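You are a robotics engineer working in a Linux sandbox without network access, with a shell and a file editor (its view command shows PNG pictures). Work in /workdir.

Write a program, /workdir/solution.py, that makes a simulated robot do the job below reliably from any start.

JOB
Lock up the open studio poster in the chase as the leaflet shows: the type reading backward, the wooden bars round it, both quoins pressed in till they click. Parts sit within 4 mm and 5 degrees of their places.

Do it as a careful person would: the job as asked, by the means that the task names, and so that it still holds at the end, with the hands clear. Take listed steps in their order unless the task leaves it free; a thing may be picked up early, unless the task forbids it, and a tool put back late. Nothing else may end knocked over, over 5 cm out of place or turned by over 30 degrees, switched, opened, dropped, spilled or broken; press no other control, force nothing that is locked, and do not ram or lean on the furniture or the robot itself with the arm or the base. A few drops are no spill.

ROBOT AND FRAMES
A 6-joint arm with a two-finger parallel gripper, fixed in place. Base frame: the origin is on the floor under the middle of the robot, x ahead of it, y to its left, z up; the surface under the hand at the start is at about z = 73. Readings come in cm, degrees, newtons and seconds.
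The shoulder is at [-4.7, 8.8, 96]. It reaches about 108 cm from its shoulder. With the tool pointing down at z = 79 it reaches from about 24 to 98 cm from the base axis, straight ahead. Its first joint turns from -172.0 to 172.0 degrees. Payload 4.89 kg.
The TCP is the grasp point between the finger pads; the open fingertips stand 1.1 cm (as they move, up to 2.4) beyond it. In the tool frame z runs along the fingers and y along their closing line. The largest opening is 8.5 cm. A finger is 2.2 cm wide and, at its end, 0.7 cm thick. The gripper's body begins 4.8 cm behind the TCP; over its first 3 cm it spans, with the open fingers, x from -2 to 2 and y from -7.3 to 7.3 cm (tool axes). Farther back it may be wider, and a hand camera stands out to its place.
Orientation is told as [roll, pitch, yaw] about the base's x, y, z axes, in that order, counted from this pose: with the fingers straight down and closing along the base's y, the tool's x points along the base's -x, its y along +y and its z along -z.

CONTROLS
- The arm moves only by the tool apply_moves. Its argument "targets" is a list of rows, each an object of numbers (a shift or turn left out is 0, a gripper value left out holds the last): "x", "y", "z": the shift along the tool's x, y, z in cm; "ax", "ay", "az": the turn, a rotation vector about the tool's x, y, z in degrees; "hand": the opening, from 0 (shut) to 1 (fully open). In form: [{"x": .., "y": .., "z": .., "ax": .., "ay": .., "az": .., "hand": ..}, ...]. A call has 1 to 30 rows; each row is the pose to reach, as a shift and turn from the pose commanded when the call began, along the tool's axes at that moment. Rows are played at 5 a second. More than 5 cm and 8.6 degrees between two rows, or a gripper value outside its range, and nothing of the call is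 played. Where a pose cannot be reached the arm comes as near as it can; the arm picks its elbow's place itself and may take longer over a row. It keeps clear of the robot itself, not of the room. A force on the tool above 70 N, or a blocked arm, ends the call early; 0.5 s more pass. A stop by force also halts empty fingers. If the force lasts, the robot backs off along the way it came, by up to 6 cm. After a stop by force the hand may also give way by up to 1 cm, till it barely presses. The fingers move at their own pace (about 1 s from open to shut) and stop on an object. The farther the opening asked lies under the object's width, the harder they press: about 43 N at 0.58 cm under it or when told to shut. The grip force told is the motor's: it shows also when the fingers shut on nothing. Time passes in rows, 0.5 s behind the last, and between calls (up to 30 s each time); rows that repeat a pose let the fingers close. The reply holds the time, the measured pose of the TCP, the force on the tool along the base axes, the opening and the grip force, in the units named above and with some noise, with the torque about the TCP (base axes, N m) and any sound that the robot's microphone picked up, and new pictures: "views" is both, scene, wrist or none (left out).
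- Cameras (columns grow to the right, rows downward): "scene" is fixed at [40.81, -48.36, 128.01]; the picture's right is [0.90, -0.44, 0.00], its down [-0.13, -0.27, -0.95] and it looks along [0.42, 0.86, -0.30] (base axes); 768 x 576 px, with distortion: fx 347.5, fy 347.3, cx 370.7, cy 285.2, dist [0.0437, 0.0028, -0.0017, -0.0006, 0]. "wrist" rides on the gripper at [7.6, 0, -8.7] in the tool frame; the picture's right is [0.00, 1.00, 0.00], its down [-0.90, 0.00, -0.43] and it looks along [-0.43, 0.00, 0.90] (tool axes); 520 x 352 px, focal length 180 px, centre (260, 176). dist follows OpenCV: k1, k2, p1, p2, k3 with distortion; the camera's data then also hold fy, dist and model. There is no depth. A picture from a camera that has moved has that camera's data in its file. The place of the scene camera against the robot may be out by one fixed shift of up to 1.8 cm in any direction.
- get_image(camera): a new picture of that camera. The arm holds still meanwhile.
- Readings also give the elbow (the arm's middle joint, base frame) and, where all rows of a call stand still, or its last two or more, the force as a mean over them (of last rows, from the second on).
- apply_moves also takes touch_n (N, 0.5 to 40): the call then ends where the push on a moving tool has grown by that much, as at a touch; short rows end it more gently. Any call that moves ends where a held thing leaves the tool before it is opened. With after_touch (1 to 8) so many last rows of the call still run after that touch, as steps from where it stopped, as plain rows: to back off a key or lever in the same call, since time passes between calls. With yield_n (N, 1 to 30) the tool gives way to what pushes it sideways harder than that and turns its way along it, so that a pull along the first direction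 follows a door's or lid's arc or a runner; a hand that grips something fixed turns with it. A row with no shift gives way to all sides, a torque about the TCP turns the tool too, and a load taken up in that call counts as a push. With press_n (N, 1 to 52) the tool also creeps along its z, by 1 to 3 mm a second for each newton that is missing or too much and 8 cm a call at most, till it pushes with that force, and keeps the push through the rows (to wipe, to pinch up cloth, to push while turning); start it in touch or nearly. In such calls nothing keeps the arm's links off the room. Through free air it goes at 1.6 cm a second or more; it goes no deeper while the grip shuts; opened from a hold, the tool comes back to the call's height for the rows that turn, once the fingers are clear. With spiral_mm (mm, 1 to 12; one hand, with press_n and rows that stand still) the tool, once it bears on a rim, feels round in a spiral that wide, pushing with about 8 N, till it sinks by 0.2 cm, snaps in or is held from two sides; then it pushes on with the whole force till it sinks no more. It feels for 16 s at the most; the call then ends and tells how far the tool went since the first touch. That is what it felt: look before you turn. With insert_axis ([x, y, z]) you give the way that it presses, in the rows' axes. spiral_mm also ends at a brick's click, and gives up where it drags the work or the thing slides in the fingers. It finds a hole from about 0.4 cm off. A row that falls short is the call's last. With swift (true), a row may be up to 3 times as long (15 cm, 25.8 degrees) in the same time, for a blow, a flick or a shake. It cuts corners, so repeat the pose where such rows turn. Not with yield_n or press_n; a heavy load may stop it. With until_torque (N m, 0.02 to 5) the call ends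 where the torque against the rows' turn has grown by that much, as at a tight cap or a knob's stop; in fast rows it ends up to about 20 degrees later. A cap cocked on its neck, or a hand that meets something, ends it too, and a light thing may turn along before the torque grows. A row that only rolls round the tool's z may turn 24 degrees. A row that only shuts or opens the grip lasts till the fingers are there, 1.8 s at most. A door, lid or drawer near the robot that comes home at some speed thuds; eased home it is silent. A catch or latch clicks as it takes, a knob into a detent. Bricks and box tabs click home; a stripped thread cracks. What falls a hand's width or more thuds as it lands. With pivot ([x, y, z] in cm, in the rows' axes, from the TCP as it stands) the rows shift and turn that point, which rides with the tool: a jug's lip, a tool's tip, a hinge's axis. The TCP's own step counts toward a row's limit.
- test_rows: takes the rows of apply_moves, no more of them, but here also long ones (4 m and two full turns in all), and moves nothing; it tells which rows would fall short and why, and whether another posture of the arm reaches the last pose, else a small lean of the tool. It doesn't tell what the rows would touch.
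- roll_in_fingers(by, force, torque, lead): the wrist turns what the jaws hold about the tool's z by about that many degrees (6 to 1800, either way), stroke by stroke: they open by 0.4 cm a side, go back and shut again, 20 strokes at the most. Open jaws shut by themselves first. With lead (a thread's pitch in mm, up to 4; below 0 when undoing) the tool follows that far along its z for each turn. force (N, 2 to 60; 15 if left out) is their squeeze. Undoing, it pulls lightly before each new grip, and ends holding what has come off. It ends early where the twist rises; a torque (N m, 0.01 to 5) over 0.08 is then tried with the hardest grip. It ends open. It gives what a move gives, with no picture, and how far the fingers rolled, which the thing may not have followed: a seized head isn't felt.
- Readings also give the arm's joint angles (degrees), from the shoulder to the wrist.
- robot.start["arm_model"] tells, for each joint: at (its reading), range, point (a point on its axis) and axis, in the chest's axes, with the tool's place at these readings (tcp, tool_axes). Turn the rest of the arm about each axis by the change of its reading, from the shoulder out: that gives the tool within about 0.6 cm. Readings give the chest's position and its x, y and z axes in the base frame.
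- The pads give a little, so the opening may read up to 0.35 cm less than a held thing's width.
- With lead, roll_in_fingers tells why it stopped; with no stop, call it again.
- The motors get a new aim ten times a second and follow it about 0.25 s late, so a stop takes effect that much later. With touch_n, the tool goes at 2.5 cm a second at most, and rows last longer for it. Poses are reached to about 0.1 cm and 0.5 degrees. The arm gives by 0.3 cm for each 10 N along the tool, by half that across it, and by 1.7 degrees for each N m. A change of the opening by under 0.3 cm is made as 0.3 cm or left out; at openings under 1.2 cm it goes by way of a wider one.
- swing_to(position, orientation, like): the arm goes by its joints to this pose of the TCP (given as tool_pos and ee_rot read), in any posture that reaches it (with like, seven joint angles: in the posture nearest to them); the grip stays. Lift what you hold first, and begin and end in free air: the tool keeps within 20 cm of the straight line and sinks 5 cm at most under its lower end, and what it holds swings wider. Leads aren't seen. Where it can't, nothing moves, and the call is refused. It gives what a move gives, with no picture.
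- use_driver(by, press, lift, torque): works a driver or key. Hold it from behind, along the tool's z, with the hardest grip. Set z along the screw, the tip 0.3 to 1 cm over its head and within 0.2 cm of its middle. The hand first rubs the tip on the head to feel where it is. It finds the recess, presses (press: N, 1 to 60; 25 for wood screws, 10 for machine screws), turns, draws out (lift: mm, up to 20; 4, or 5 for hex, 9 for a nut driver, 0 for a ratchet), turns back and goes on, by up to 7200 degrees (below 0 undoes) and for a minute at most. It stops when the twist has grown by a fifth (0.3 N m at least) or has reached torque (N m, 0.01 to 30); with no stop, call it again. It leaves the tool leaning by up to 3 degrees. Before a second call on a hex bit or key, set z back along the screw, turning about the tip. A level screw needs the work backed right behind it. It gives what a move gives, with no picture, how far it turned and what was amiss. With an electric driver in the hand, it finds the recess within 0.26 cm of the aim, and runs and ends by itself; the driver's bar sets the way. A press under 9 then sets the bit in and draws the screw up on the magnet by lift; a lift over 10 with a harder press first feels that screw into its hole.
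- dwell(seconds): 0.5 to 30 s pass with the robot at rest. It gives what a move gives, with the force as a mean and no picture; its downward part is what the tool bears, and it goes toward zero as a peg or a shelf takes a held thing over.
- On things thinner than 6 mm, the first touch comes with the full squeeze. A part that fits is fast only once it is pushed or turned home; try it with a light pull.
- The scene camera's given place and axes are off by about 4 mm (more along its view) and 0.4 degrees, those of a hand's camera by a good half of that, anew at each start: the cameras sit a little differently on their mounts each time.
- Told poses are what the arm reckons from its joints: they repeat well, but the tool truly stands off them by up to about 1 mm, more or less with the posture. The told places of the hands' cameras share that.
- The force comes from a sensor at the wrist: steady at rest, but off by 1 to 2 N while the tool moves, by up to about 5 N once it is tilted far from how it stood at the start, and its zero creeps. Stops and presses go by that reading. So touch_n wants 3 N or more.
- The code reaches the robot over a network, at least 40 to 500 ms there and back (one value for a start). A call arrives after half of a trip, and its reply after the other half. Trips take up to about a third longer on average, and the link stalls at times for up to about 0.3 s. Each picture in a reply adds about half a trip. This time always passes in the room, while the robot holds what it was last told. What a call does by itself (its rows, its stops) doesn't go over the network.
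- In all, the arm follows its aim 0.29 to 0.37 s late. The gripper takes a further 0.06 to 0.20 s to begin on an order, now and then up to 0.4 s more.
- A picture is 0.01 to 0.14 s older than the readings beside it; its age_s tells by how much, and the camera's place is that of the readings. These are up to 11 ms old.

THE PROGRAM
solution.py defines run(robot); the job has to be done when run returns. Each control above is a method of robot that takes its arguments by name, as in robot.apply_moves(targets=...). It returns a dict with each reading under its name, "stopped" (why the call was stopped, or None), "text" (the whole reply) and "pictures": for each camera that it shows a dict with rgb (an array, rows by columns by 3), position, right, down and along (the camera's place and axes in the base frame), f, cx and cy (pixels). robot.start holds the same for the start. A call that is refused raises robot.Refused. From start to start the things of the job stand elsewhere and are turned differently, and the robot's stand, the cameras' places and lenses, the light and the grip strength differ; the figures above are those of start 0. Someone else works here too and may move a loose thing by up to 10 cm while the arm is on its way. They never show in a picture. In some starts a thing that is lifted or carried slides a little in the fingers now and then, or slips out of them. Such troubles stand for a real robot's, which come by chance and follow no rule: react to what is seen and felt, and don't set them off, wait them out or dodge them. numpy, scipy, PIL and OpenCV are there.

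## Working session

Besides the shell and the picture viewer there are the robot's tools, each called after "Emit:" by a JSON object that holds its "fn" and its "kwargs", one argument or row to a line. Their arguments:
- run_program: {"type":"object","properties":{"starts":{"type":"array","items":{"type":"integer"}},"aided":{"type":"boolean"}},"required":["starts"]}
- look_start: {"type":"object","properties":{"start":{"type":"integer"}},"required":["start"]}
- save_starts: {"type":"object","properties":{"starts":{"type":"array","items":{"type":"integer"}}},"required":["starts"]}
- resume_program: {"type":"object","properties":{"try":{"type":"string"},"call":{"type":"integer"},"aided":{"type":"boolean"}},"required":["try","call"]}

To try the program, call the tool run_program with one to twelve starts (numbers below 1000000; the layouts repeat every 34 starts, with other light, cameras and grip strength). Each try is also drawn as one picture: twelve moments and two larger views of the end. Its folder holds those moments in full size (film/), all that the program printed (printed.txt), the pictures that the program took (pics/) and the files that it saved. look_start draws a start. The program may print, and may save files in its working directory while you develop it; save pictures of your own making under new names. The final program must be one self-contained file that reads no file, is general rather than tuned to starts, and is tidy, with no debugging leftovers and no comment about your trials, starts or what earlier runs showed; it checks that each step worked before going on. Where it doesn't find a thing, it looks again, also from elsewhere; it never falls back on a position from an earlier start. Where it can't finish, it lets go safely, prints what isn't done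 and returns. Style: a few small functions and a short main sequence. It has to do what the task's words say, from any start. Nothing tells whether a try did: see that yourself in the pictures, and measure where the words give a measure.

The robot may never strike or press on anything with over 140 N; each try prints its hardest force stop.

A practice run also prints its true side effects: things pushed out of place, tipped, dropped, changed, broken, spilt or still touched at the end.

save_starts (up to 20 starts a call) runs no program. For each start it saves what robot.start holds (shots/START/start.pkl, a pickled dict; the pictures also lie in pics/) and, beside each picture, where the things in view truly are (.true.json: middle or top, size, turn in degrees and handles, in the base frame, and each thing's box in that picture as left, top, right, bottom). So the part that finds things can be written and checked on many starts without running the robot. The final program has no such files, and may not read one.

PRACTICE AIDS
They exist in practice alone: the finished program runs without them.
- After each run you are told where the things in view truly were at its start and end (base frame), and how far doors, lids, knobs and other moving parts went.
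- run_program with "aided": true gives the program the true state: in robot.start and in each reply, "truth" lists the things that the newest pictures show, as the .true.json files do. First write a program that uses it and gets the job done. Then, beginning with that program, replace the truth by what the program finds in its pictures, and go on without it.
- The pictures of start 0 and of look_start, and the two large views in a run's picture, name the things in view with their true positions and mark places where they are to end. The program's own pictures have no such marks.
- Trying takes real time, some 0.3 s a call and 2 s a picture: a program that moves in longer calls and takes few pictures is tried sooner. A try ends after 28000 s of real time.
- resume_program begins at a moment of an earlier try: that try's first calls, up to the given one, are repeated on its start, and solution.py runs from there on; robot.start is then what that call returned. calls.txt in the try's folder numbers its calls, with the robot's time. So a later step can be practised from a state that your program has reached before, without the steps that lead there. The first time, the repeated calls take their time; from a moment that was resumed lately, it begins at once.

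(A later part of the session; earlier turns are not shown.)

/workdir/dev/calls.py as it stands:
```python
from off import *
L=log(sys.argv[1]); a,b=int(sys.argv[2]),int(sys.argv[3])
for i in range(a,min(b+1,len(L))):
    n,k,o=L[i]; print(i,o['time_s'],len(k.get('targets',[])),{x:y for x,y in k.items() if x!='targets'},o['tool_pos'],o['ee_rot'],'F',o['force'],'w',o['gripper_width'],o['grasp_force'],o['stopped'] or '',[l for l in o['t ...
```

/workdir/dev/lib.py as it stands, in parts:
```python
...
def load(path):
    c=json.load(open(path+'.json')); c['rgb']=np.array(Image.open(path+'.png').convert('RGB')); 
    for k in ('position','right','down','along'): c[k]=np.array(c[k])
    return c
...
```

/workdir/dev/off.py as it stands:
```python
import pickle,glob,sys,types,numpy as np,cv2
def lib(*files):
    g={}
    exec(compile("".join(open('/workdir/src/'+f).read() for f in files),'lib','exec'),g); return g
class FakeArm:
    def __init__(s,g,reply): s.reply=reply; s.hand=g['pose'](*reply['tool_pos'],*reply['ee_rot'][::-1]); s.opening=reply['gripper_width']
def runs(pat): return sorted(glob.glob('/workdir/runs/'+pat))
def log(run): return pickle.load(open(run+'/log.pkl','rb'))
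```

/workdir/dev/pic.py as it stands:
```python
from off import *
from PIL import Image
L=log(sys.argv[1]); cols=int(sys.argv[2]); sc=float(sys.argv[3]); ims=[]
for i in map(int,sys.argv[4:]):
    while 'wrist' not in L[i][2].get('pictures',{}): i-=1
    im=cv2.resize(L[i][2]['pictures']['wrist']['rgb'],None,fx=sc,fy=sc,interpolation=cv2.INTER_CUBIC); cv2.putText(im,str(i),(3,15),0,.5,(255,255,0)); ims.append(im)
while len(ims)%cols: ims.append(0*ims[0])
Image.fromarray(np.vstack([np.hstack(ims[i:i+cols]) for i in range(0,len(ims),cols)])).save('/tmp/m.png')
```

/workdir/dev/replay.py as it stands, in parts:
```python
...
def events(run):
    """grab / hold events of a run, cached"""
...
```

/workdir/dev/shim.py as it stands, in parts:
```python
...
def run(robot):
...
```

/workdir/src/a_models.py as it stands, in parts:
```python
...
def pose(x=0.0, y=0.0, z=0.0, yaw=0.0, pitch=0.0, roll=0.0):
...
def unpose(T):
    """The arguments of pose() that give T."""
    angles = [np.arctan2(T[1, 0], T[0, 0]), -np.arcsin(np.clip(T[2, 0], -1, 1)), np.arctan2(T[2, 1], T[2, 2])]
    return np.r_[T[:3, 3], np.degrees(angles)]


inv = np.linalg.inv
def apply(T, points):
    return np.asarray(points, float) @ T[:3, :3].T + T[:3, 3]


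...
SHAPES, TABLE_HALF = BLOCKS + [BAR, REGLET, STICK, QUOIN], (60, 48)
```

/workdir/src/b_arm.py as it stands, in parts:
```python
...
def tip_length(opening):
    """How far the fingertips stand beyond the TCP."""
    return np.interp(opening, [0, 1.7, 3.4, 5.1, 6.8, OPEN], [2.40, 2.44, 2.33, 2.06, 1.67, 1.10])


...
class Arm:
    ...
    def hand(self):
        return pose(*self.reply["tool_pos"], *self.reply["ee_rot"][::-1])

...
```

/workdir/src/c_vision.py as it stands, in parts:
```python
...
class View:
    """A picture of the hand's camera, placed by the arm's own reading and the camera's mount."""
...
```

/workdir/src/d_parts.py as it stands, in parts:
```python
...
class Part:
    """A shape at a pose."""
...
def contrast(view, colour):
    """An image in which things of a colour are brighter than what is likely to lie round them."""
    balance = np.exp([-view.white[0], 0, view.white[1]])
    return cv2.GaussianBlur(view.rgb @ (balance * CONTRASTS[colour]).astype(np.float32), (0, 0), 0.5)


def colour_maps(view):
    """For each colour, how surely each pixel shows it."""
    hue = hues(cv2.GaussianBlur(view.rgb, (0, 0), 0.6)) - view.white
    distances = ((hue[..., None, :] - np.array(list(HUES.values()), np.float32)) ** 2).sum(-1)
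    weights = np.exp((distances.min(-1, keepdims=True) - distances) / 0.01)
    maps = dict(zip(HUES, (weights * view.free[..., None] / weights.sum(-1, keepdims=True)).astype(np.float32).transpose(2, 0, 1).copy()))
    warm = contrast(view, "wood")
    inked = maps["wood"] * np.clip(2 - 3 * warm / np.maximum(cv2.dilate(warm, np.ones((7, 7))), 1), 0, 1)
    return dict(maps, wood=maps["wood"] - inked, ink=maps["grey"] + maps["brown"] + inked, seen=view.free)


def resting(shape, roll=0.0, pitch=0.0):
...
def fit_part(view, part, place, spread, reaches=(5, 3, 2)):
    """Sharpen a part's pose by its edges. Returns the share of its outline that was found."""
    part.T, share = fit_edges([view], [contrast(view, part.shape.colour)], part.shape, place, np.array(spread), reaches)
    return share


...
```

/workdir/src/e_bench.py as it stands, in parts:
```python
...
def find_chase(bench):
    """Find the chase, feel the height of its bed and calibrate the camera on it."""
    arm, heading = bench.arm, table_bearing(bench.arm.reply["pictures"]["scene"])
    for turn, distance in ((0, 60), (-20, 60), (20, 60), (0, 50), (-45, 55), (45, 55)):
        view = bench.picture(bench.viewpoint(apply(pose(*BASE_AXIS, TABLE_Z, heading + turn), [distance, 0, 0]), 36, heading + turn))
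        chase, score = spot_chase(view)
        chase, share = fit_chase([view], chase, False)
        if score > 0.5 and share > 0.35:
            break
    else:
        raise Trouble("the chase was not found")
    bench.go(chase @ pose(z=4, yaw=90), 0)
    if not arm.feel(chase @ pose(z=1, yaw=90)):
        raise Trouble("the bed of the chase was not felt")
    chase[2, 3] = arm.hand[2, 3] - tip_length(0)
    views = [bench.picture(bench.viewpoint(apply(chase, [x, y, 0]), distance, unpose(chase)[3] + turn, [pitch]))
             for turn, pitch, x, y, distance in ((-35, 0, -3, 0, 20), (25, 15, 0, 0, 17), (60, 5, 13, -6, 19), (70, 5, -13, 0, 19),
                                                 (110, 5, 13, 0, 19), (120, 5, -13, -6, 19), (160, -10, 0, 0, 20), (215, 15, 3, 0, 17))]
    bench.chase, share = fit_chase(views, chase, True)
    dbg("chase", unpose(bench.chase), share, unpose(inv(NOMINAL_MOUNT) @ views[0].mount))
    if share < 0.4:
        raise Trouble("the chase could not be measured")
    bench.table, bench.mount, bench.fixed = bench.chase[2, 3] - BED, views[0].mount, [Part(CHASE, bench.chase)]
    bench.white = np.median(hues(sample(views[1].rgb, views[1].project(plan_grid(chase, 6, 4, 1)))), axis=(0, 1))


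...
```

View /tmp/m.png

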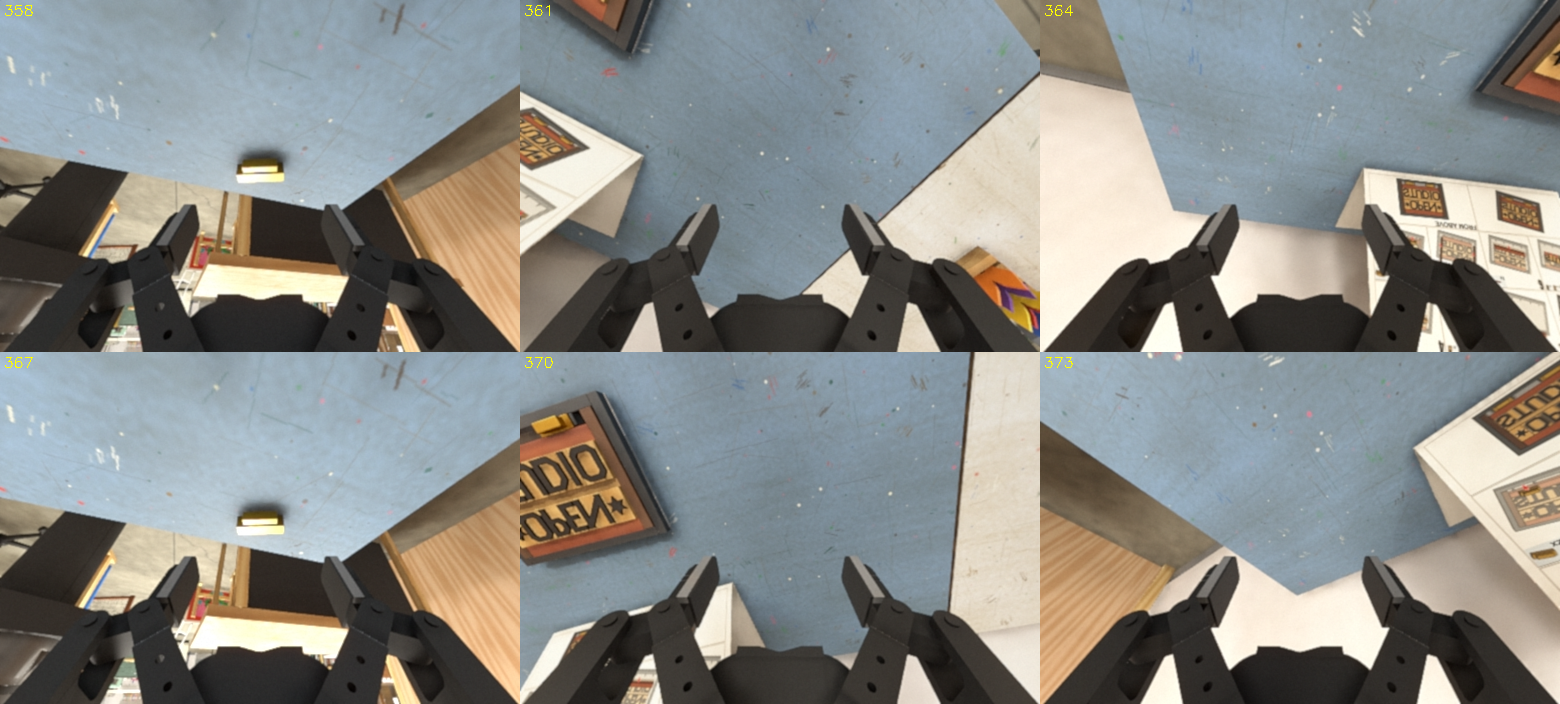

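```bash
cd /workdir; cat > dev/crop.py <<'E'
from off import *
from PIL import Image
ims=[]; cache={}
for a in sys.argv[1:]:
    run,i,*c=a.split(':'); i=int(i); run=runs(run)[0]
    L=cache.setdefault(run,None) or log(run); cache[run]=L
    while 'wrist' not in L[i][2].get('pictures',{}): i-=1
    c=tuple(map(float,c)) or (260.,170.)
    im=cv2.resize(cv2.getRectSubPix(L[i][2]['pictures']['wrist']['rgb'],(96,96),c),None,fx=4,fy=4,interpolation=cv2.INTER_CUBIC); cv2.putText(im,run[-8:]+' '+str(i),(3,15),0,.5,(255,255,0)); ims.append(im)
while len(ims)%4: ims.append(0*ims[0])
Image.fromarray(np.vstack([np.hstack(ims[i:i+4]) for i in range(0,len(ims),4)])).save('/tmp/m.png')
E
grep -n "grab quoin" runs/012_*/dbg.txt | cut -c1-170; python dev/crop.py 012_start3:358 012_start4:306 012_start4:307 012_start4:339 012_start4:346 012_start5:287 012_start5:294 012_start5:301 012_start11:370:260:215 012_start11:403:260:215 012_start5:274:260:215 012_start11:313
```

```text
runs/012_start11/dbg.txt:107:[314] grab quoin right [ 16.28 -16.41   1.9   19.91 -25.     0.  ] 
runs/012_start11/dbg.txt:109:[325] grab quoin fit [ 25.86 -11.89   3.38 117.68  -0.     0.  ] 
runs/012_start11/dbg.txt:116:[343] grab quoin fetch [46.64 -2.17  2.21 67.07 -0.    0.  ] 
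runs/012_start11/dbg.txt:118:[354] grab quoin right [ 41.72 -10.84   1.9   89.75 -25.     0.  ] 
runs/012_start11/dbg.txt:120:[365] grab quoin fit [ 31.87  -9.92   3.38 119.88  -0.     0.  ] 
runs/012_start11/dbg.txt:133:[398] grab quoin fit [ 13.58 -14.29   3.38 117.45  -0.     0.  ] 
runs/012_start2/dbg.txt:96:[282] grab quoin right [  25.03   -5.59    1.9  -171.6   -25.      0.  ] 
runs/012_start2/dbg.txt:98:[293] grab quoin fit [ 30.92  -3.03   3.38 -29.6   -0.     0.  ] 
runs/012_start2/dbg.txt:104:[310] grab quoin right [ 29.28 -13.92   1.9   95.32 -25.     0.  ] 
runs/012_start2/dbg.txt:106:[321] grab quoin fit [ 19.97 -13.9    3.38 120.05  -0.     0.  ] 
runs/012_start3/dbg.txt:117:[329] grab quoin right [  10.19  -14.43    1.9  -154.45  -25.      0.  ] 
runs/012_start3/dbg.txt:119:[340] grab quoin fit [ 16.9  -13.74   3.38 124.63  -0.     0.  ] 
runs/012_start4/dbg.txt:112:[339] grab quoin fit [ 22.29 -15.29   3.38 101.97  -0.     0.  ] 
runs/012_start4/dbg.txt:115:[346] grab quoin fit [ 22.24 -15.31   3.38 101.02  -0.     0.  ] 
runs/012_start4/dbg.txt:118:[353] grab quoin fit [ 22.35 -15.26   3.38 101.55  -0.     0.  ] 
runs/012_start4/dbg.txt:121:[360] grab quoin fit [ 22.36 -15.24   3.38 101.35  -0.     0.  ] 
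runs/012_start5/dbg.txt:91:[258] grab quoin right [  8.27 -16.22   1.9   38.22 -25.     0.  ] 
runs/012_start5/dbg.txt:93:[269] grab quoin fit [  1.91 -15.68   3.38  87.44  -0.     0.  ] 
runs/012_start5/dbg.txt:99:[287] grab quoin fit [ 22.97 -15.85   3.38 127.78  -0.     0.  ] 
runs/012_start5/dbg.txt:102:[294] grab quoin fit [ 23.   -15.83   3.38 128.13  -0.     0.  ] 
```

View /tmp/m.png

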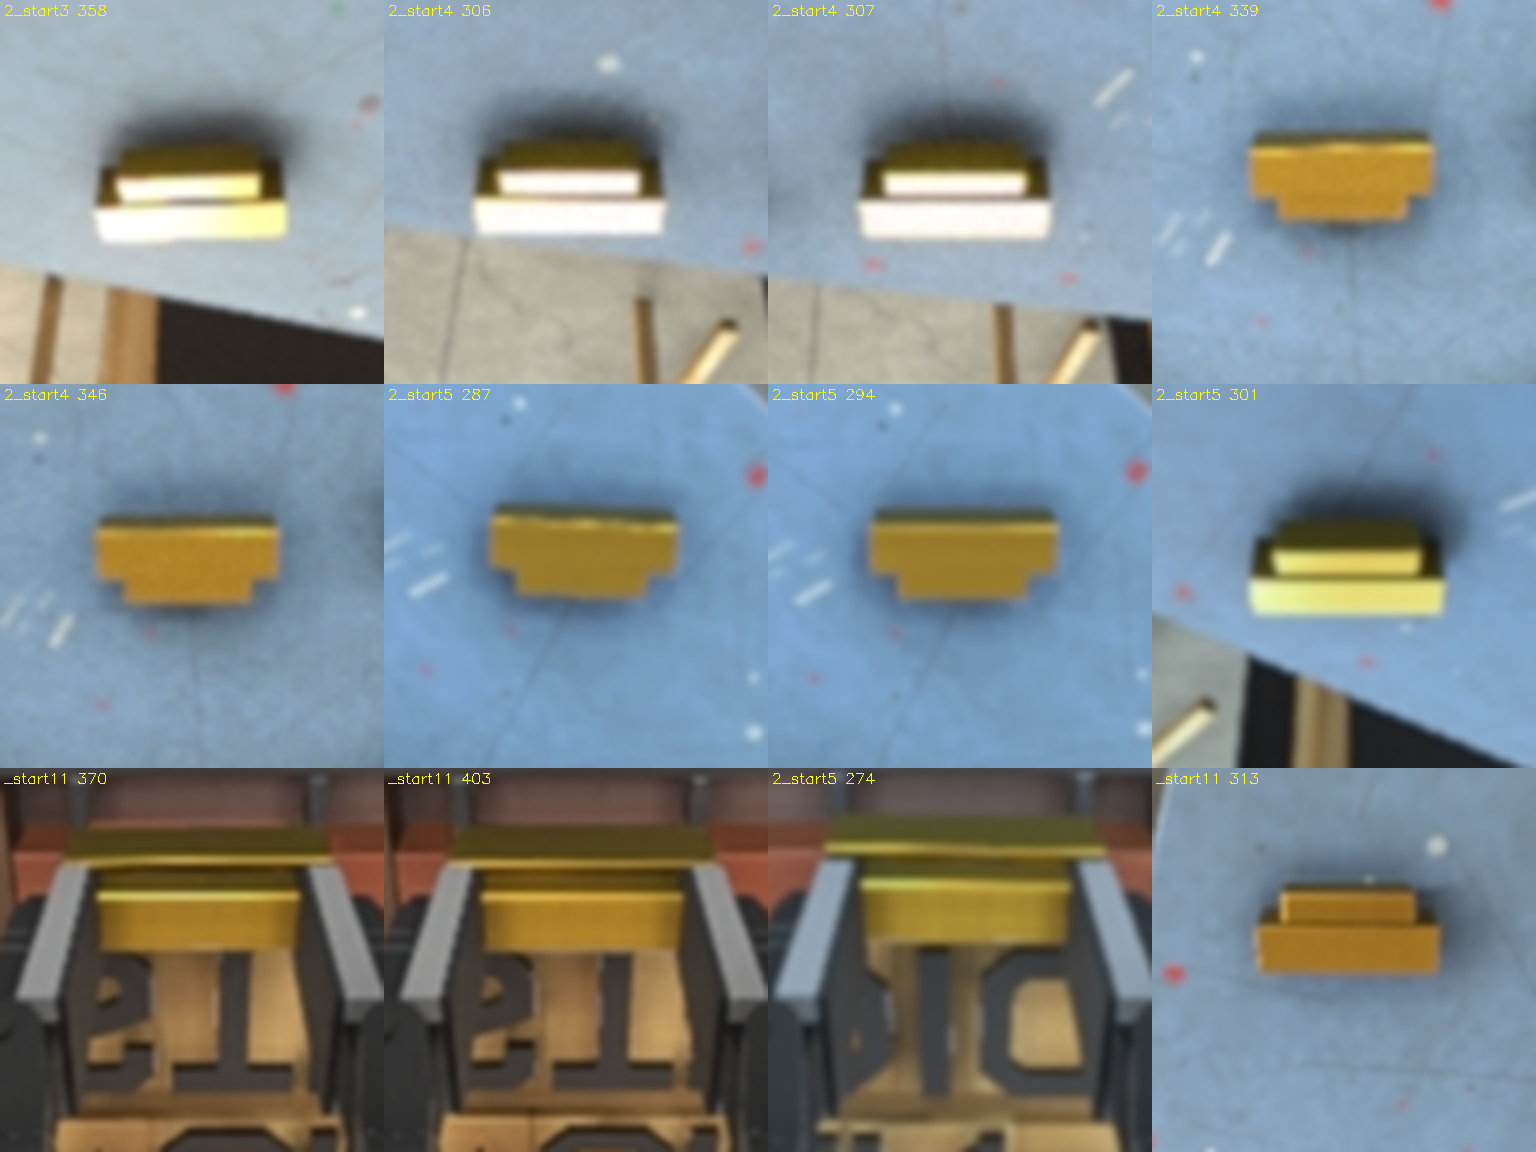

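```bash
cd /workdir; sed -n '/^\[27[0-9]\]/p;/^\[28[0-9]\]/p' runs/012_start3/dbg.txt | cut -c1-170; python dev/calls.py runs/012_start3 276 291 | cut -c1-220; grep -n "^\[18[0-9]\]" runs/012_start2/dbg.txt | cut -c1-170; python dev/calls.py runs/012_start2 180 188 | cut -c1-220; python dev/pic.py runs/012_start3 3 1 277 283 284 289 166 164
```

```text
[274] push 10.2 -2.17 180 False [-0.1   0.03 -0.01] [1.7, -2.1, -0.8]
[277] grab side stick fit [44.78  2.84  2.84 90.17 -0.    0.  ] 
[280] opening 0.92
[281] TROUBLE the fingers missed the side stick None
[284] grab side stick fit [51.94 -0.92  2.84 89.75 -0.    0.  ] 
[289] hold [0.69, 0.73] 0.73 [-0.02  0.03  0.7   0.07 -3.82] [-0.02  0.7  -3.82] 1.59
276 588.1 1 {} [56.55, 39.37, 78.91] [0.0, 0.1, 135.0] F [-1.2, -0.4, -0.8] w 4.43 0.0  []
277 591.6 14 {'views': 'wrist'} [83.43, 19.42, 83.39] [0.1, 0.1, 45.0] F [-1.5, 0.1, -0.6] w 8.48 0.1  []
278 593.5 5 {} [83.43, 19.42, 78.98] [0.1, 0.1, 45.0] F [-0.5, -0.5, -0.7] w 3.05 0.0  []
279 595.8 8 {'touch_n': 6} [83.48, 19.43, 76.38] [0.1, 0.1, 45.0] F [-0.9, -0.2, -0.8] w 3.05 0.0  []
280 597.5 3 {} [83.48, 19.43, 76.39] [0.1, 0.1, 45.0] F [-1.1, -0.3, -1.0] w 0.92 0.1  []
281 599.3 3 {} [83.47, 19.43, 76.39] [0.1, 0.1, 45.0] F [-1.0, 0.1, -0.9] w 3.0 0.1  []
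282 600.2 1 {} [83.47, 19.42, 79.08] [0.1, 0.1, 45.0] F [-0.4, -0.6, -1.0] w 3.0 0.0  []
283 602.0 5 {'views': 'wrist'} [88.32, 24.26, 86.64] [0.1, 4.9, 45.0] F [-1.2, 0.0, -1.2] w 8.53 0.1  []
284 604.0 6 {'views': 'wrist'} [85.93, 11.7, 83.36] [0.1, 0.0, 44.5] F [-1.2, 0.2, -0.4] w 8.53 0.1  []
285 605.9 5 {} [85.93, 11.72, 79.02] [-0.1, -0.4, 44.5] F [-0.6, -0.5, -0.2] w 3.05 0.0  []
286 608.2 8 {'touch_n': 6} [85.94, 11.72, 76.41] [-0.1, -0.4, 44.5] F [-0.8, -0.5, 0.2] w 3.05 0.1  []
287 610.2 3 {} [85.93, 11.72, 76.41] [0.1, 0.1, 44.5] F [-0.8, 0.1, -0.1] w 1.59 43.3  []
288 611.5 3 {} [85.92, 11.73, 80.22] [0.1, 0.1, 44.5] F [-0.7, -0.4, -1.3] w 1.59 43.6  []
289 614.8 13 {'views': 'wrist'} [58.7, 42.2, 80.33] [-0.2, 0.2, 45.0] F [-0.4, -0.3, -0.9] w 1.59 44.5  []
290 616.2 2 {} [58.8, 42.25, 78.68] [0.1, 3.8, 45.0] F [-0.8, 0.2, 0.2] w 1.59 44.1  []
291 617.9 4 {'touch_n': 4.0} [58.87, 42.28, 78.4] [0.1, 3.8, 45.0] F [-0.4, 0.1, 0.4] w 1.59 43.7 stopped in row 4: the force on the tool changed by as much as was asked; the commanded pose now lies on the row's line, as
60:[180] laid 0.7 [-0.06 -0.06 -0.08] T(-0.08 -0.01 0.1 tilt 0 z 73.6)
61:[181] grab letter U fit [-20.72 -16.7    2.68  24.11  -0.     0.  ] T(-0.12 0.01 -0.1 tilt 0 z 73.0)
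62:[184] opening 4.28
63:[185] TROUBLE the fingers missed the letter U None
64:[188] grab letter U fit [-12.79 -17.8    2.68  22.47  -0.     0.  ] T(-0.05 -0.01 0.6 tilt 0 z 73.0)
180 417.7 3 {'views': 'wrist'} [39.6, 49.13, 82.93] [-0.1, -0.2, 135.0] F [-0.2, -0.4, -0.1] w 8.5 0.0  []
181 423.0 22 {'views': 'wrist'} [16.43, 52.0, 83.22] [-0.3, -0.2, -21.1] F [0.9, -0.1, 0.4] w 8.5 0.1  []
182 424.9 5 {} [16.42, 52.02, 78.84] [0.0, -0.1, -21.1] F [-0.3, -0.3, 0.4] w 6.41 0.0  []
183 427.3 8 {'touch_n': 6} [16.44, 51.98, 76.25] [0.0, -0.1, -21.1] F [0.8, -0.3, 0.6] w 6.41 0.0  []
184 429.1 3 {} [16.43, 51.99, 76.26] [0.0, -0.1, -21.1] F [0.5, -0.2, 0.7] w 4.28 0.2  []
185 430.8 3 {} [16.44, 51.99, 76.26] [0.0, -0.1, -21.1] F [0.8, -0.2, 0.5] w 6.41 0.0  []
186 431.8 1 {} [16.43, 51.98, 78.51] [0.0, -0.1, -21.1] F [0.2, 0.4, -0.5] w 6.41 0.1  []
187 433.5 5 {'views': 'wrist'} [22.9, 49.58, 86.68] [-0.1, 5.2, -21.0] F [1.1, 0.3, -0.1] w 8.5 0.0  []
188 435.4 4 {'views': 'wrist'} [21.27, 45.62, 83.26] [-0.1, 0.0, -22.0] F [1.0, -0.3, 0.5] w 8.5 0.0  []
```

View /tmp/m.png

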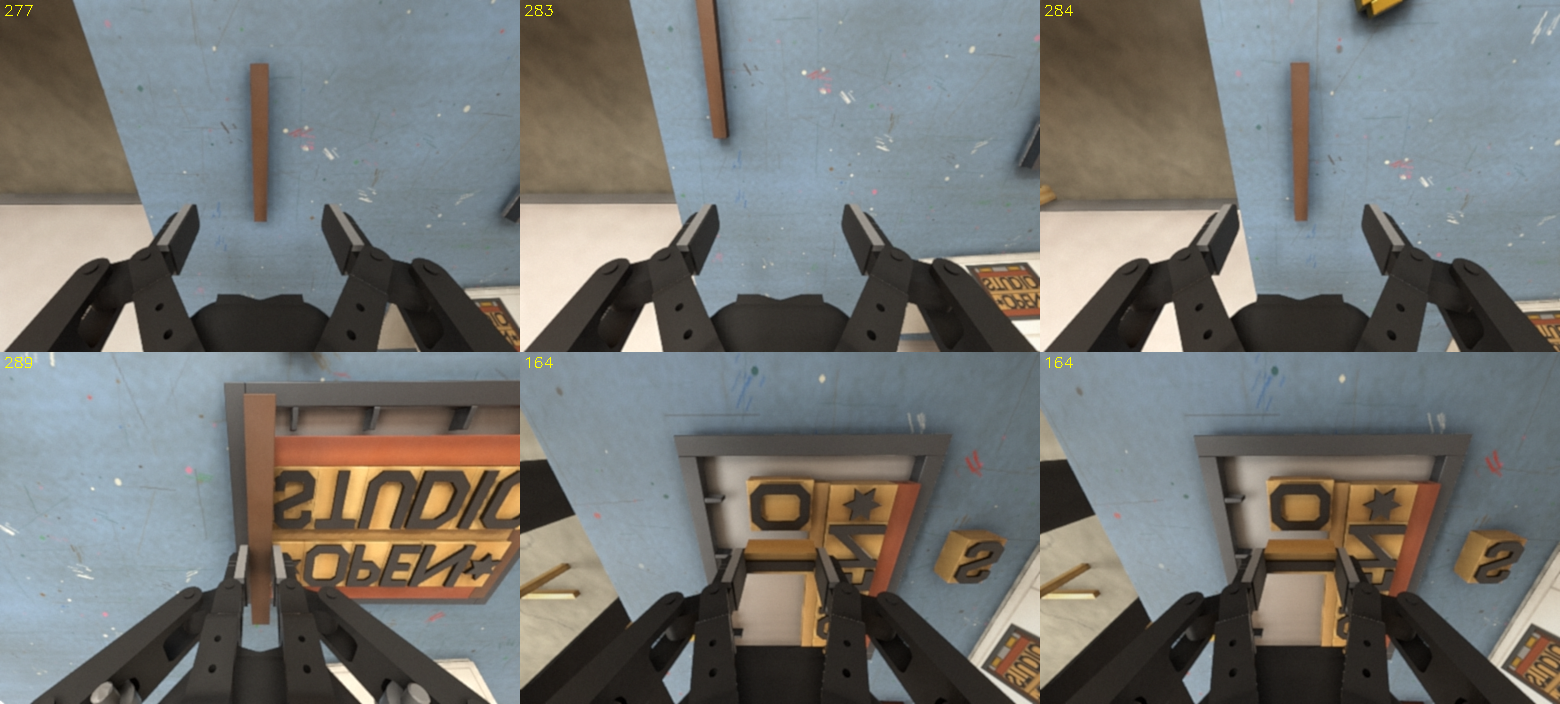

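```bash
cd /workdir; grep -h " hold " runs/009*/dbg.txt runs/010*/dbg.txt runs/011*/dbg.txt | cut -c1-120 | awk '{print}' | head -5; cat > dev/holds.py <<'E'
from replay import *
globals().update(lib('a_models.py','b_arm.py','c_vision.py','d_parts.py')); G=globals()
S={s.name:s for s in SHAPES}
rows={}
for run in sys.argv[1:]:
  run=os.path.abspath(run); L=log(run)
  for tag,i,name,T,mount,white,chase in events(run):
    if tag!='hold': continue
    v=View(FakeArm(G,L[i][2]),mount); v.white=white; s=S[name]
    w={'quoin':3.6,'side stick':1.6}.get(name,s.size[1]); tips=pose(z=0.4-tip_length(w))
    out=[]
    for fx,fz,fp in ((1,0,0),(0,1,0),(0,1,1),(1,1,0)):
        p=Part(s,None)
        sh=fit_part(v,p,lambda a: v.hand@tips@pose(fx*a[0],a[3],fz*a[1],a[4],fp*a[2])@inv(tips)@T,[0.5,0.5,4,0.03,0.2],(8,4,2,2))
        d=unpose(inv(tips)@inv(v.hand)@p.T@inv(T)@tips); out+=[sh]+[d[k] for k,f in zip((0,2,4),(fx,fz,fp)) if f]
    rows.setdefault('block' if s.letter else name,[]).append(out+[run[-11:],i,name])
np.set_printoptions(precision=2,suppress=True,linewidth=200)
for k,r in rows.items():
    a=np.array([x[:-3] for x in r]); print(k,len(r),'  sh x | sh z | sh z p | sh x z'); print(' med',np.median(a,0)); print(' min',a.min(0)); print(' max',a.max(0)); print(' sd ',a.std(0))
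    for x in r:
        if abs(x[1])>0.16 or x[0]<0.5: print('    ',np.array(x[:-3]),x[-3:])
E
cd dev; python holds.py ../runs/011* ../runs/012*
```

```text
[34] hold [1.0, 0.94] 1.0 [-0.06  0.01 -0.    0.08 -0.  ] [-0.05  0.03 -0.09] 2.01
[45] hold [0.78, 0.77] 0.78 [-0.04  0.02  0.    0.12  0.  ] [ 0.09 -0.19  1.36] 5.02
[56] hold [0.63, 0.56] 0.63 [-0.  -0.   0.   0.2 -0. ] [-0.03  0.04  0.69] 5.02
[67] hold [0.61, 0.55] 0.61 [-0.06  0.01  0.    0.01 -0.  ] [ 0.01 -0.12 -0.12] 5.02
[78] hold [0.75, 0.68] 0.75 [ 0.01 -0.   -0.   -0.46 -0.  ] [-0.02  0.05  0.26] 5.02
cpu 22
cpu 23
Traceback (most recent call last):
  File "sol", line 1063, in run
  File "sol", line 1041, in run
  File "sol", line 1031, in set_quoins
  File "sol", line 966, in put_in
Trouble: the quoin could not be put in

cpu 66
Traceback (most recent call last):
  File "sol", line 1063, in run
  File "sol", line 1041, in run
  File "sol", line 1031, in set_quoins
  File "sol", line 966, in put_in
Trouble: the quoin could not be put in

cpu 30
Traceback (most recent call last):
  File "sol", line 1063, in run
  File "sol", line 1041, in run
  File "sol", line 1031, in set_quoins
  File "sol", line 966, in put_in
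Trouble: the quoin could not be put in

cpu 42
furniture bar 12   sh x | sh z | sh z p | sh x z
 med [ 1.    0.    1.    0.03  1.    0.14 -1.21  1.    0.03  0.06]
 min [ 0.97 -0.04  0.85 -0.12  1.   -0.06 -4.33  1.   -0.04 -0.04]
 max [1.   0.05 1.   0.12 1.   0.67 1.01 1.   0.11 0.24]
 sd  [0.01 0.03 0.05 0.07 0.   0.2  1.45 0.   0.04 0.08]
block 73   sh x | sh z | sh z p | sh x z
 med [ 0.75 -0.02  0.77 -0.04  0.76 -0.04  0.25  0.77  0.04 -0.09]
 min [ 0.   -0.26  0.   -0.41  0.   -0.41 -2.53  0.   -0.06 -0.37]
 max [0.97 0.11 0.97 0.16 0.97 0.15 1.52 0.97 0.17 0.04]
 sd  [0.15 0.06 0.15 0.09 0.15 0.09 0.94 0.15 0.05 0.08]
     [ 0. -0.  0. -0.  0. -0.  0.  0. -0. -0.] ['012_start11', 144, 'letter O']
     [ 0.56 -0.26  0.72 -0.41  0.71 -0.41 -0.21  0.72 -0.02 -0.37] ['/012_start4', 206, 'letter U']
     [ 0.8  -0.25  0.94 -0.37  0.94 -0.36 -0.58  0.95 -0.06 -0.28] ['/012_start4', 217, 'letter T']
reglet 6   sh x | sh z | sh z p | sh x z
 med [ 1.   -0.03  1.    0.06  1.   -0.12  1.16  1.   -0.05 -0.12]
 min [ 1.   -0.06  1.   -0.39  1.   -0.24 -1.    1.   -0.1  -0.27]
 max [ 1.    0.11  1.    0.17  1.   -0.03  1.93  1.    0.03 -0.08]
 sd  [0.   0.06 0.   0.2  0.   0.07 1.   0.   0.05 0.06]
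side stick 13   sh x | sh z | sh z p | sh x z
 med [ 0.78 -0.02  0.79  0.12  0.79  0.3  -1.56  0.81  0.02  0.15]
 min [ 0.69 -0.1   0.74 -0.02  0.77  0.01 -6.35  0.74 -0.05  0.02]
 max [0.86 0.11 0.84 0.39 0.86 0.81 1.98 0.88 0.15 0.22]
 sd  [0.05 0.05 0.03 0.12 0.03 0.22 2.22 0.04 0.05 0.05]
quoin 9   sh x | sh z | sh z p | sh x z
 med [ 0.97 -0.08  1.   -0.14  1.   -0.16 -0.91  1.    0.06 -0.19]
 min [  0.9   -0.19   0.94  -0.33   0.94  -0.4  -22.32   0.85  -0.08  -4.04]
 max [ 1.   -0.03  1.   -0.05  1.   -0.08  0.05  1.    2.99 -0.16]
 sd  [0.03 0.05 0.02 0.08 0.02 0.09 9.44 0.05 1.15 1.51]
     [  0.97  -0.19   0.97  -0.33   1.    -0.4  -18.96   1.    -0.08  -0.2 ] ['/012_start5', 274, 'quoin']grep: runs/009*/dbg.txt: No such file or directory
```

```bash
cd /workdir/dev; cat > holdt.py <<'E'
from replay import *
globals().update(lib('a_models.py','b_arm.py','c_vision.py','d_parts.py')); G=globals()
S={s.name:s for s in SHAPES}
np.set_printoptions(precision=2,suppress=True,linewidth=200)
first=True
for run in sys.argv[1:]:
  run=os.path.abspath(run); L=log(run); out=[]
  for tag,i,name,T,mount,white,chase in events(run):
    if tag!='hold': continue
    o=L[i][2]; hand=FakeArm(G,o).hand; s=S[name]; P=hand@T; mid=apply(P,[0,0,1])
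    tr=[t for t in o.get('truth',[]) if np.hypot(*(np.array(t['centre'][:2])-mid[:2]))<1.2 and t['foot_top_z'][0]>75.5]
    if not tr: continue
    t=tr[0]
    if first: print(t); first=False
    d=inv(hand)[:3,:3]@np.r_[np.array(t['centre'][:2])-mid[:2],t['foot_top_z'][0]-P[2,3]]
    out.append('%d%s(%.2f %.2f %.2f t%s)'%(i,name[-1],*d,t['tilt']))
  print(run[-11:],' '.join(out))
E
python holdt.py ../runs/011* ../runs/012*
```

```text
{'name': 'long furniture bar', 'centre': [51.6, 57.8, 77.8], 'size': [20.8, 2.0, 1.6], 'yaw': -45.0, 'tilt': 0, 'foot_top_z': [77.0, 78.6]}
/011_start1 28r(-0.03 -0.03 -0.01 t0) 39r(0.06 -0.01 -0.05 t1) 50N(0.05 -0.05 -0.09 t0) 61E(0.05 -0.01 -0.02 t0) 72P(0.02 0.04 0.01 t0) 83O(-0.06 -0.03 -0.07 t0) 94r(-0.04 -0.02 0.04 t0) 116t(0.06 -0.01 -0.05 t1) 145O(-0.05 0.04 -0.05 t0) 156I(0.00 -0.07 -0.04 t0) 167D(-0.06 -0.01 0.02 t0) 189U(-0.02 0.05 -0.07 t0) 200T(0.13 0.01 -0.17 t0) 211S(0.07 -0.01 -0.12 t0) 233r(0.12 -0.02 -0.01 t0) 273k(-0.04 0.02 0.01 t1)
012_start11 28r(0.07 0.00 -0.10 t0) 39r(0.03 -0.01 0.09 t0) 61N(-0.07 0.01 -0.05 t0) 72E(0.01 0.03 0.03 t1) 83P(0.05 0.00 -0.10 t0) 94O(-0.06 -0.00 0.05 t0) 105r(0.01 -0.05 -0.04 t0) 127t(0.09 -0.02 -0.23 t0) 153O(-0.02 -0.05 0.05 t1) 164I(0.05 0.02 0.06 t0) 189D(-0.03 0.07 0.09 t0) 200U(0.05 0.02 -0.04 t0) 222T(-0.04 -0.02 0.08 t0) 246S(0.13 0.01 0.03 t0) 268r(0.04 0.01 0.00 t0) 285k(0.06 -0.01 0.14 t0)
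/012_start2 28r(-0.05 -0.02 -0.11 t0) 39r(-0.12 -0.02 0.07 t0) 50N(-0.03 -0.03 0.03 t0) 61E(-0.04 -0.01 0.02 t0) 72P(0.05 0.06 -0.10 t0) 83O(-0.18 -0.01 0.07 t0) 105r(-0.07 0.01 -0.04 t0) 127t(-0.04 -0.07 -0.01 t0) 153O(-0.14 -0.06 -0.09 t0) 164I(0.02 -0.05 -0.05 t0) 175D(-0.06 0.04 -0.05 t0) 193U(0.11 0.03 -0.02 t0) 204T(0.10 0.03 -0.01 t0) 215S(-0.03 -0.01 -0.14 t0) 237r(0.01 -0.08 -0.09 t0) 276k(-0.14 0.05 0.05 t0)
/012_start3 28r(0.04 -0.02 0.01 t0) 39r(-0.11 -0.01 0.01 t0) 58N(-0.00 0.02 0.04 t0) 69E(-0.01 -0.02 0.06 t0) 80P(0.02 0.02 0.04 t0) 91O(0.05 0.01 0.05 t0) 102r(-0.08 0.01 -0.09 t1) 124t(-0.02 -0.04 -0.07 t1) 153O(-0.07 0.02 0.02 t0) 164I(-0.04 -0.03 -0.01 t0) 187D(-0.03 -0.02 -0.01 t0) 198U(-0.01 0.07 -0.04 t0) 209T(0.07 -0.02 0.07 t0) 220S(-0.05 0.01 0.03 t0) 243r(0.07 0.03 0.01 t0) 260k(0.01 0.01 0.04 t0)
/012_start4 28r(0.02 -0.04 0.06 t0) 39r(-0.10 0.04 0.05 t0) 61N(-0.07 -0.01 -0.02 t0) 83E(-0.10 -0.04 -0.03 t0) 94P(-0.08 -0.03 0.04 t0) 105O(-0.01 -0.06 0.03 t0) 116r(-0.07 -0.02 0.04 t0) 138t(-0.04 -0.04 -0.07 t0) 156O(0.03 -0.02 0.04 t0) 169I(-0.03 0.02 -0.05 t0) 193D(-0.02 -0.06 -0.01 t1) 206U(-0.04 -0.04 -0.33 t0) 217T(-0.13 0.02 -0.25 t1) 228S(-0.04 -0.01 -0.14 t0) 250r(0.14 -0.01 -0.03 t0) 267k(-0.01 0.02 0.10 t0)
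/012_start5 28r(-0.09 -0.02 -0.08 t0) 39r(-0.07 0.00 -0.07 t0) 50N(-0.05 -0.01 -0.04 t0) 61E(0.04 0.02 -0.00 t0) 72P(-0.03 0.04 -0.05 t0) 83O(-0.06 -0.01 -0.00 t0) 94r(-0.04 -0.04 -0.08 t0) 116t(-0.01 -0.02 -0.07 t0) 134O(-0.05 -0.05 0.12 t1) 145I(-0.04 -0.04 -0.02 t0) 158D(0.07 -0.03 -0.08 t0) 169U(-0.07 0.02 0.03 t0) 180T(-0.04 0.04 0.01 t0) 191S(-0.12 0.01 -0.01 t0) 213r(0.03 0.01 -0.08 t0) 230k(-0.03 0.02 -0.08 t0)
```

```bash
cd /workdir
python - <<'E'
import re
p='src/d_parts.py'; s=open(p).read()
s=s.replace('''    inked = maps["wood"] * np.clip(2 - 3 * warm / np.maximum(cv2.dilate(warm, np.ones((7, 7))), 1), 0, 1)
    return dict(maps, wood=maps["wood"] - inked, ink=maps["grey"] + maps["brown"] + inked, seen=view.free)''','''    inked = maps["wood"] * np.clip(2 - 3 * warm / np.maximum(cv2.dilate(warm, np.ones((7, 7))), 1), 0, 1)
    glare = np.clip((view.rgb[..., 1] - 205) / 20, 0, 1) * cv2.dilate(cv2.erode(maps["brass"], np.ones((2, 2))), np.ones((31, 31)))
    brass = np.maximum(maps["brass"], cv2.morphologyEx(np.maximum(maps["brass"], glare), cv2.MORPH_CLOSE, np.ones((5, 5))))
    return dict(maps, wood=maps["wood"] - inked, ink=maps["grey"] + maps["brown"] + inked, brass=brass, seen=view.free)''')
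open(p,'w').write(s)
E
cat > dev/bm.py <<'E'
from off import *
from PIL import Image
globals().update(lib('a_models.py','b_arm.py','c_vision.py','d_parts.py')); G=globals()
ims=[]; cache={}
for a in sys.argv[1:]:
    run,i,*c=a.split(':'); i=int(i); run=runs(run)[0]
    L=cache.get(run) or log(run); cache[run]=L; st=pickle.load(open(run+'/state3.pkl','rb'))[1]
    v=View(FakeArm(G,L[i][2]),st['mount']); v.white=st['white']; m=colour_maps(v)
    c=tuple(map(float,c)) or (260.,170.)
    f=lambda im:cv2.resize(cv2.getRectSubPix(im.astype(np.float32),(96,64),c),None,fx=2.6,fy=2.6,interpolation=cv2.INTER_CUBIC).clip(0,255).astype(np.uint8)
    ims.append(np.vstack([f(v.rgb),f(np.dstack([m['brass']*255]*3)),f(np.dstack([contrast(v,'brass')*2+100]*3))]))
while len(ims)%6: ims.append(0*ims[0])
Image.fromarray(np.vstack([np.hstack(ims[i:i+6]) for i in range(0,len(ims),6)])).save('/tmp/m.png')
E
cd dev; python bm.py 012_start3:358 012_start4:306 012_start4:339 012_start5:287 012_start5:301 012_start11:313 012_start11:370:260:200 012_start5:274:260:200 012_start11:420 012_start5:279 012_start3:350 012_start2:293
```

```text
(no output)
```

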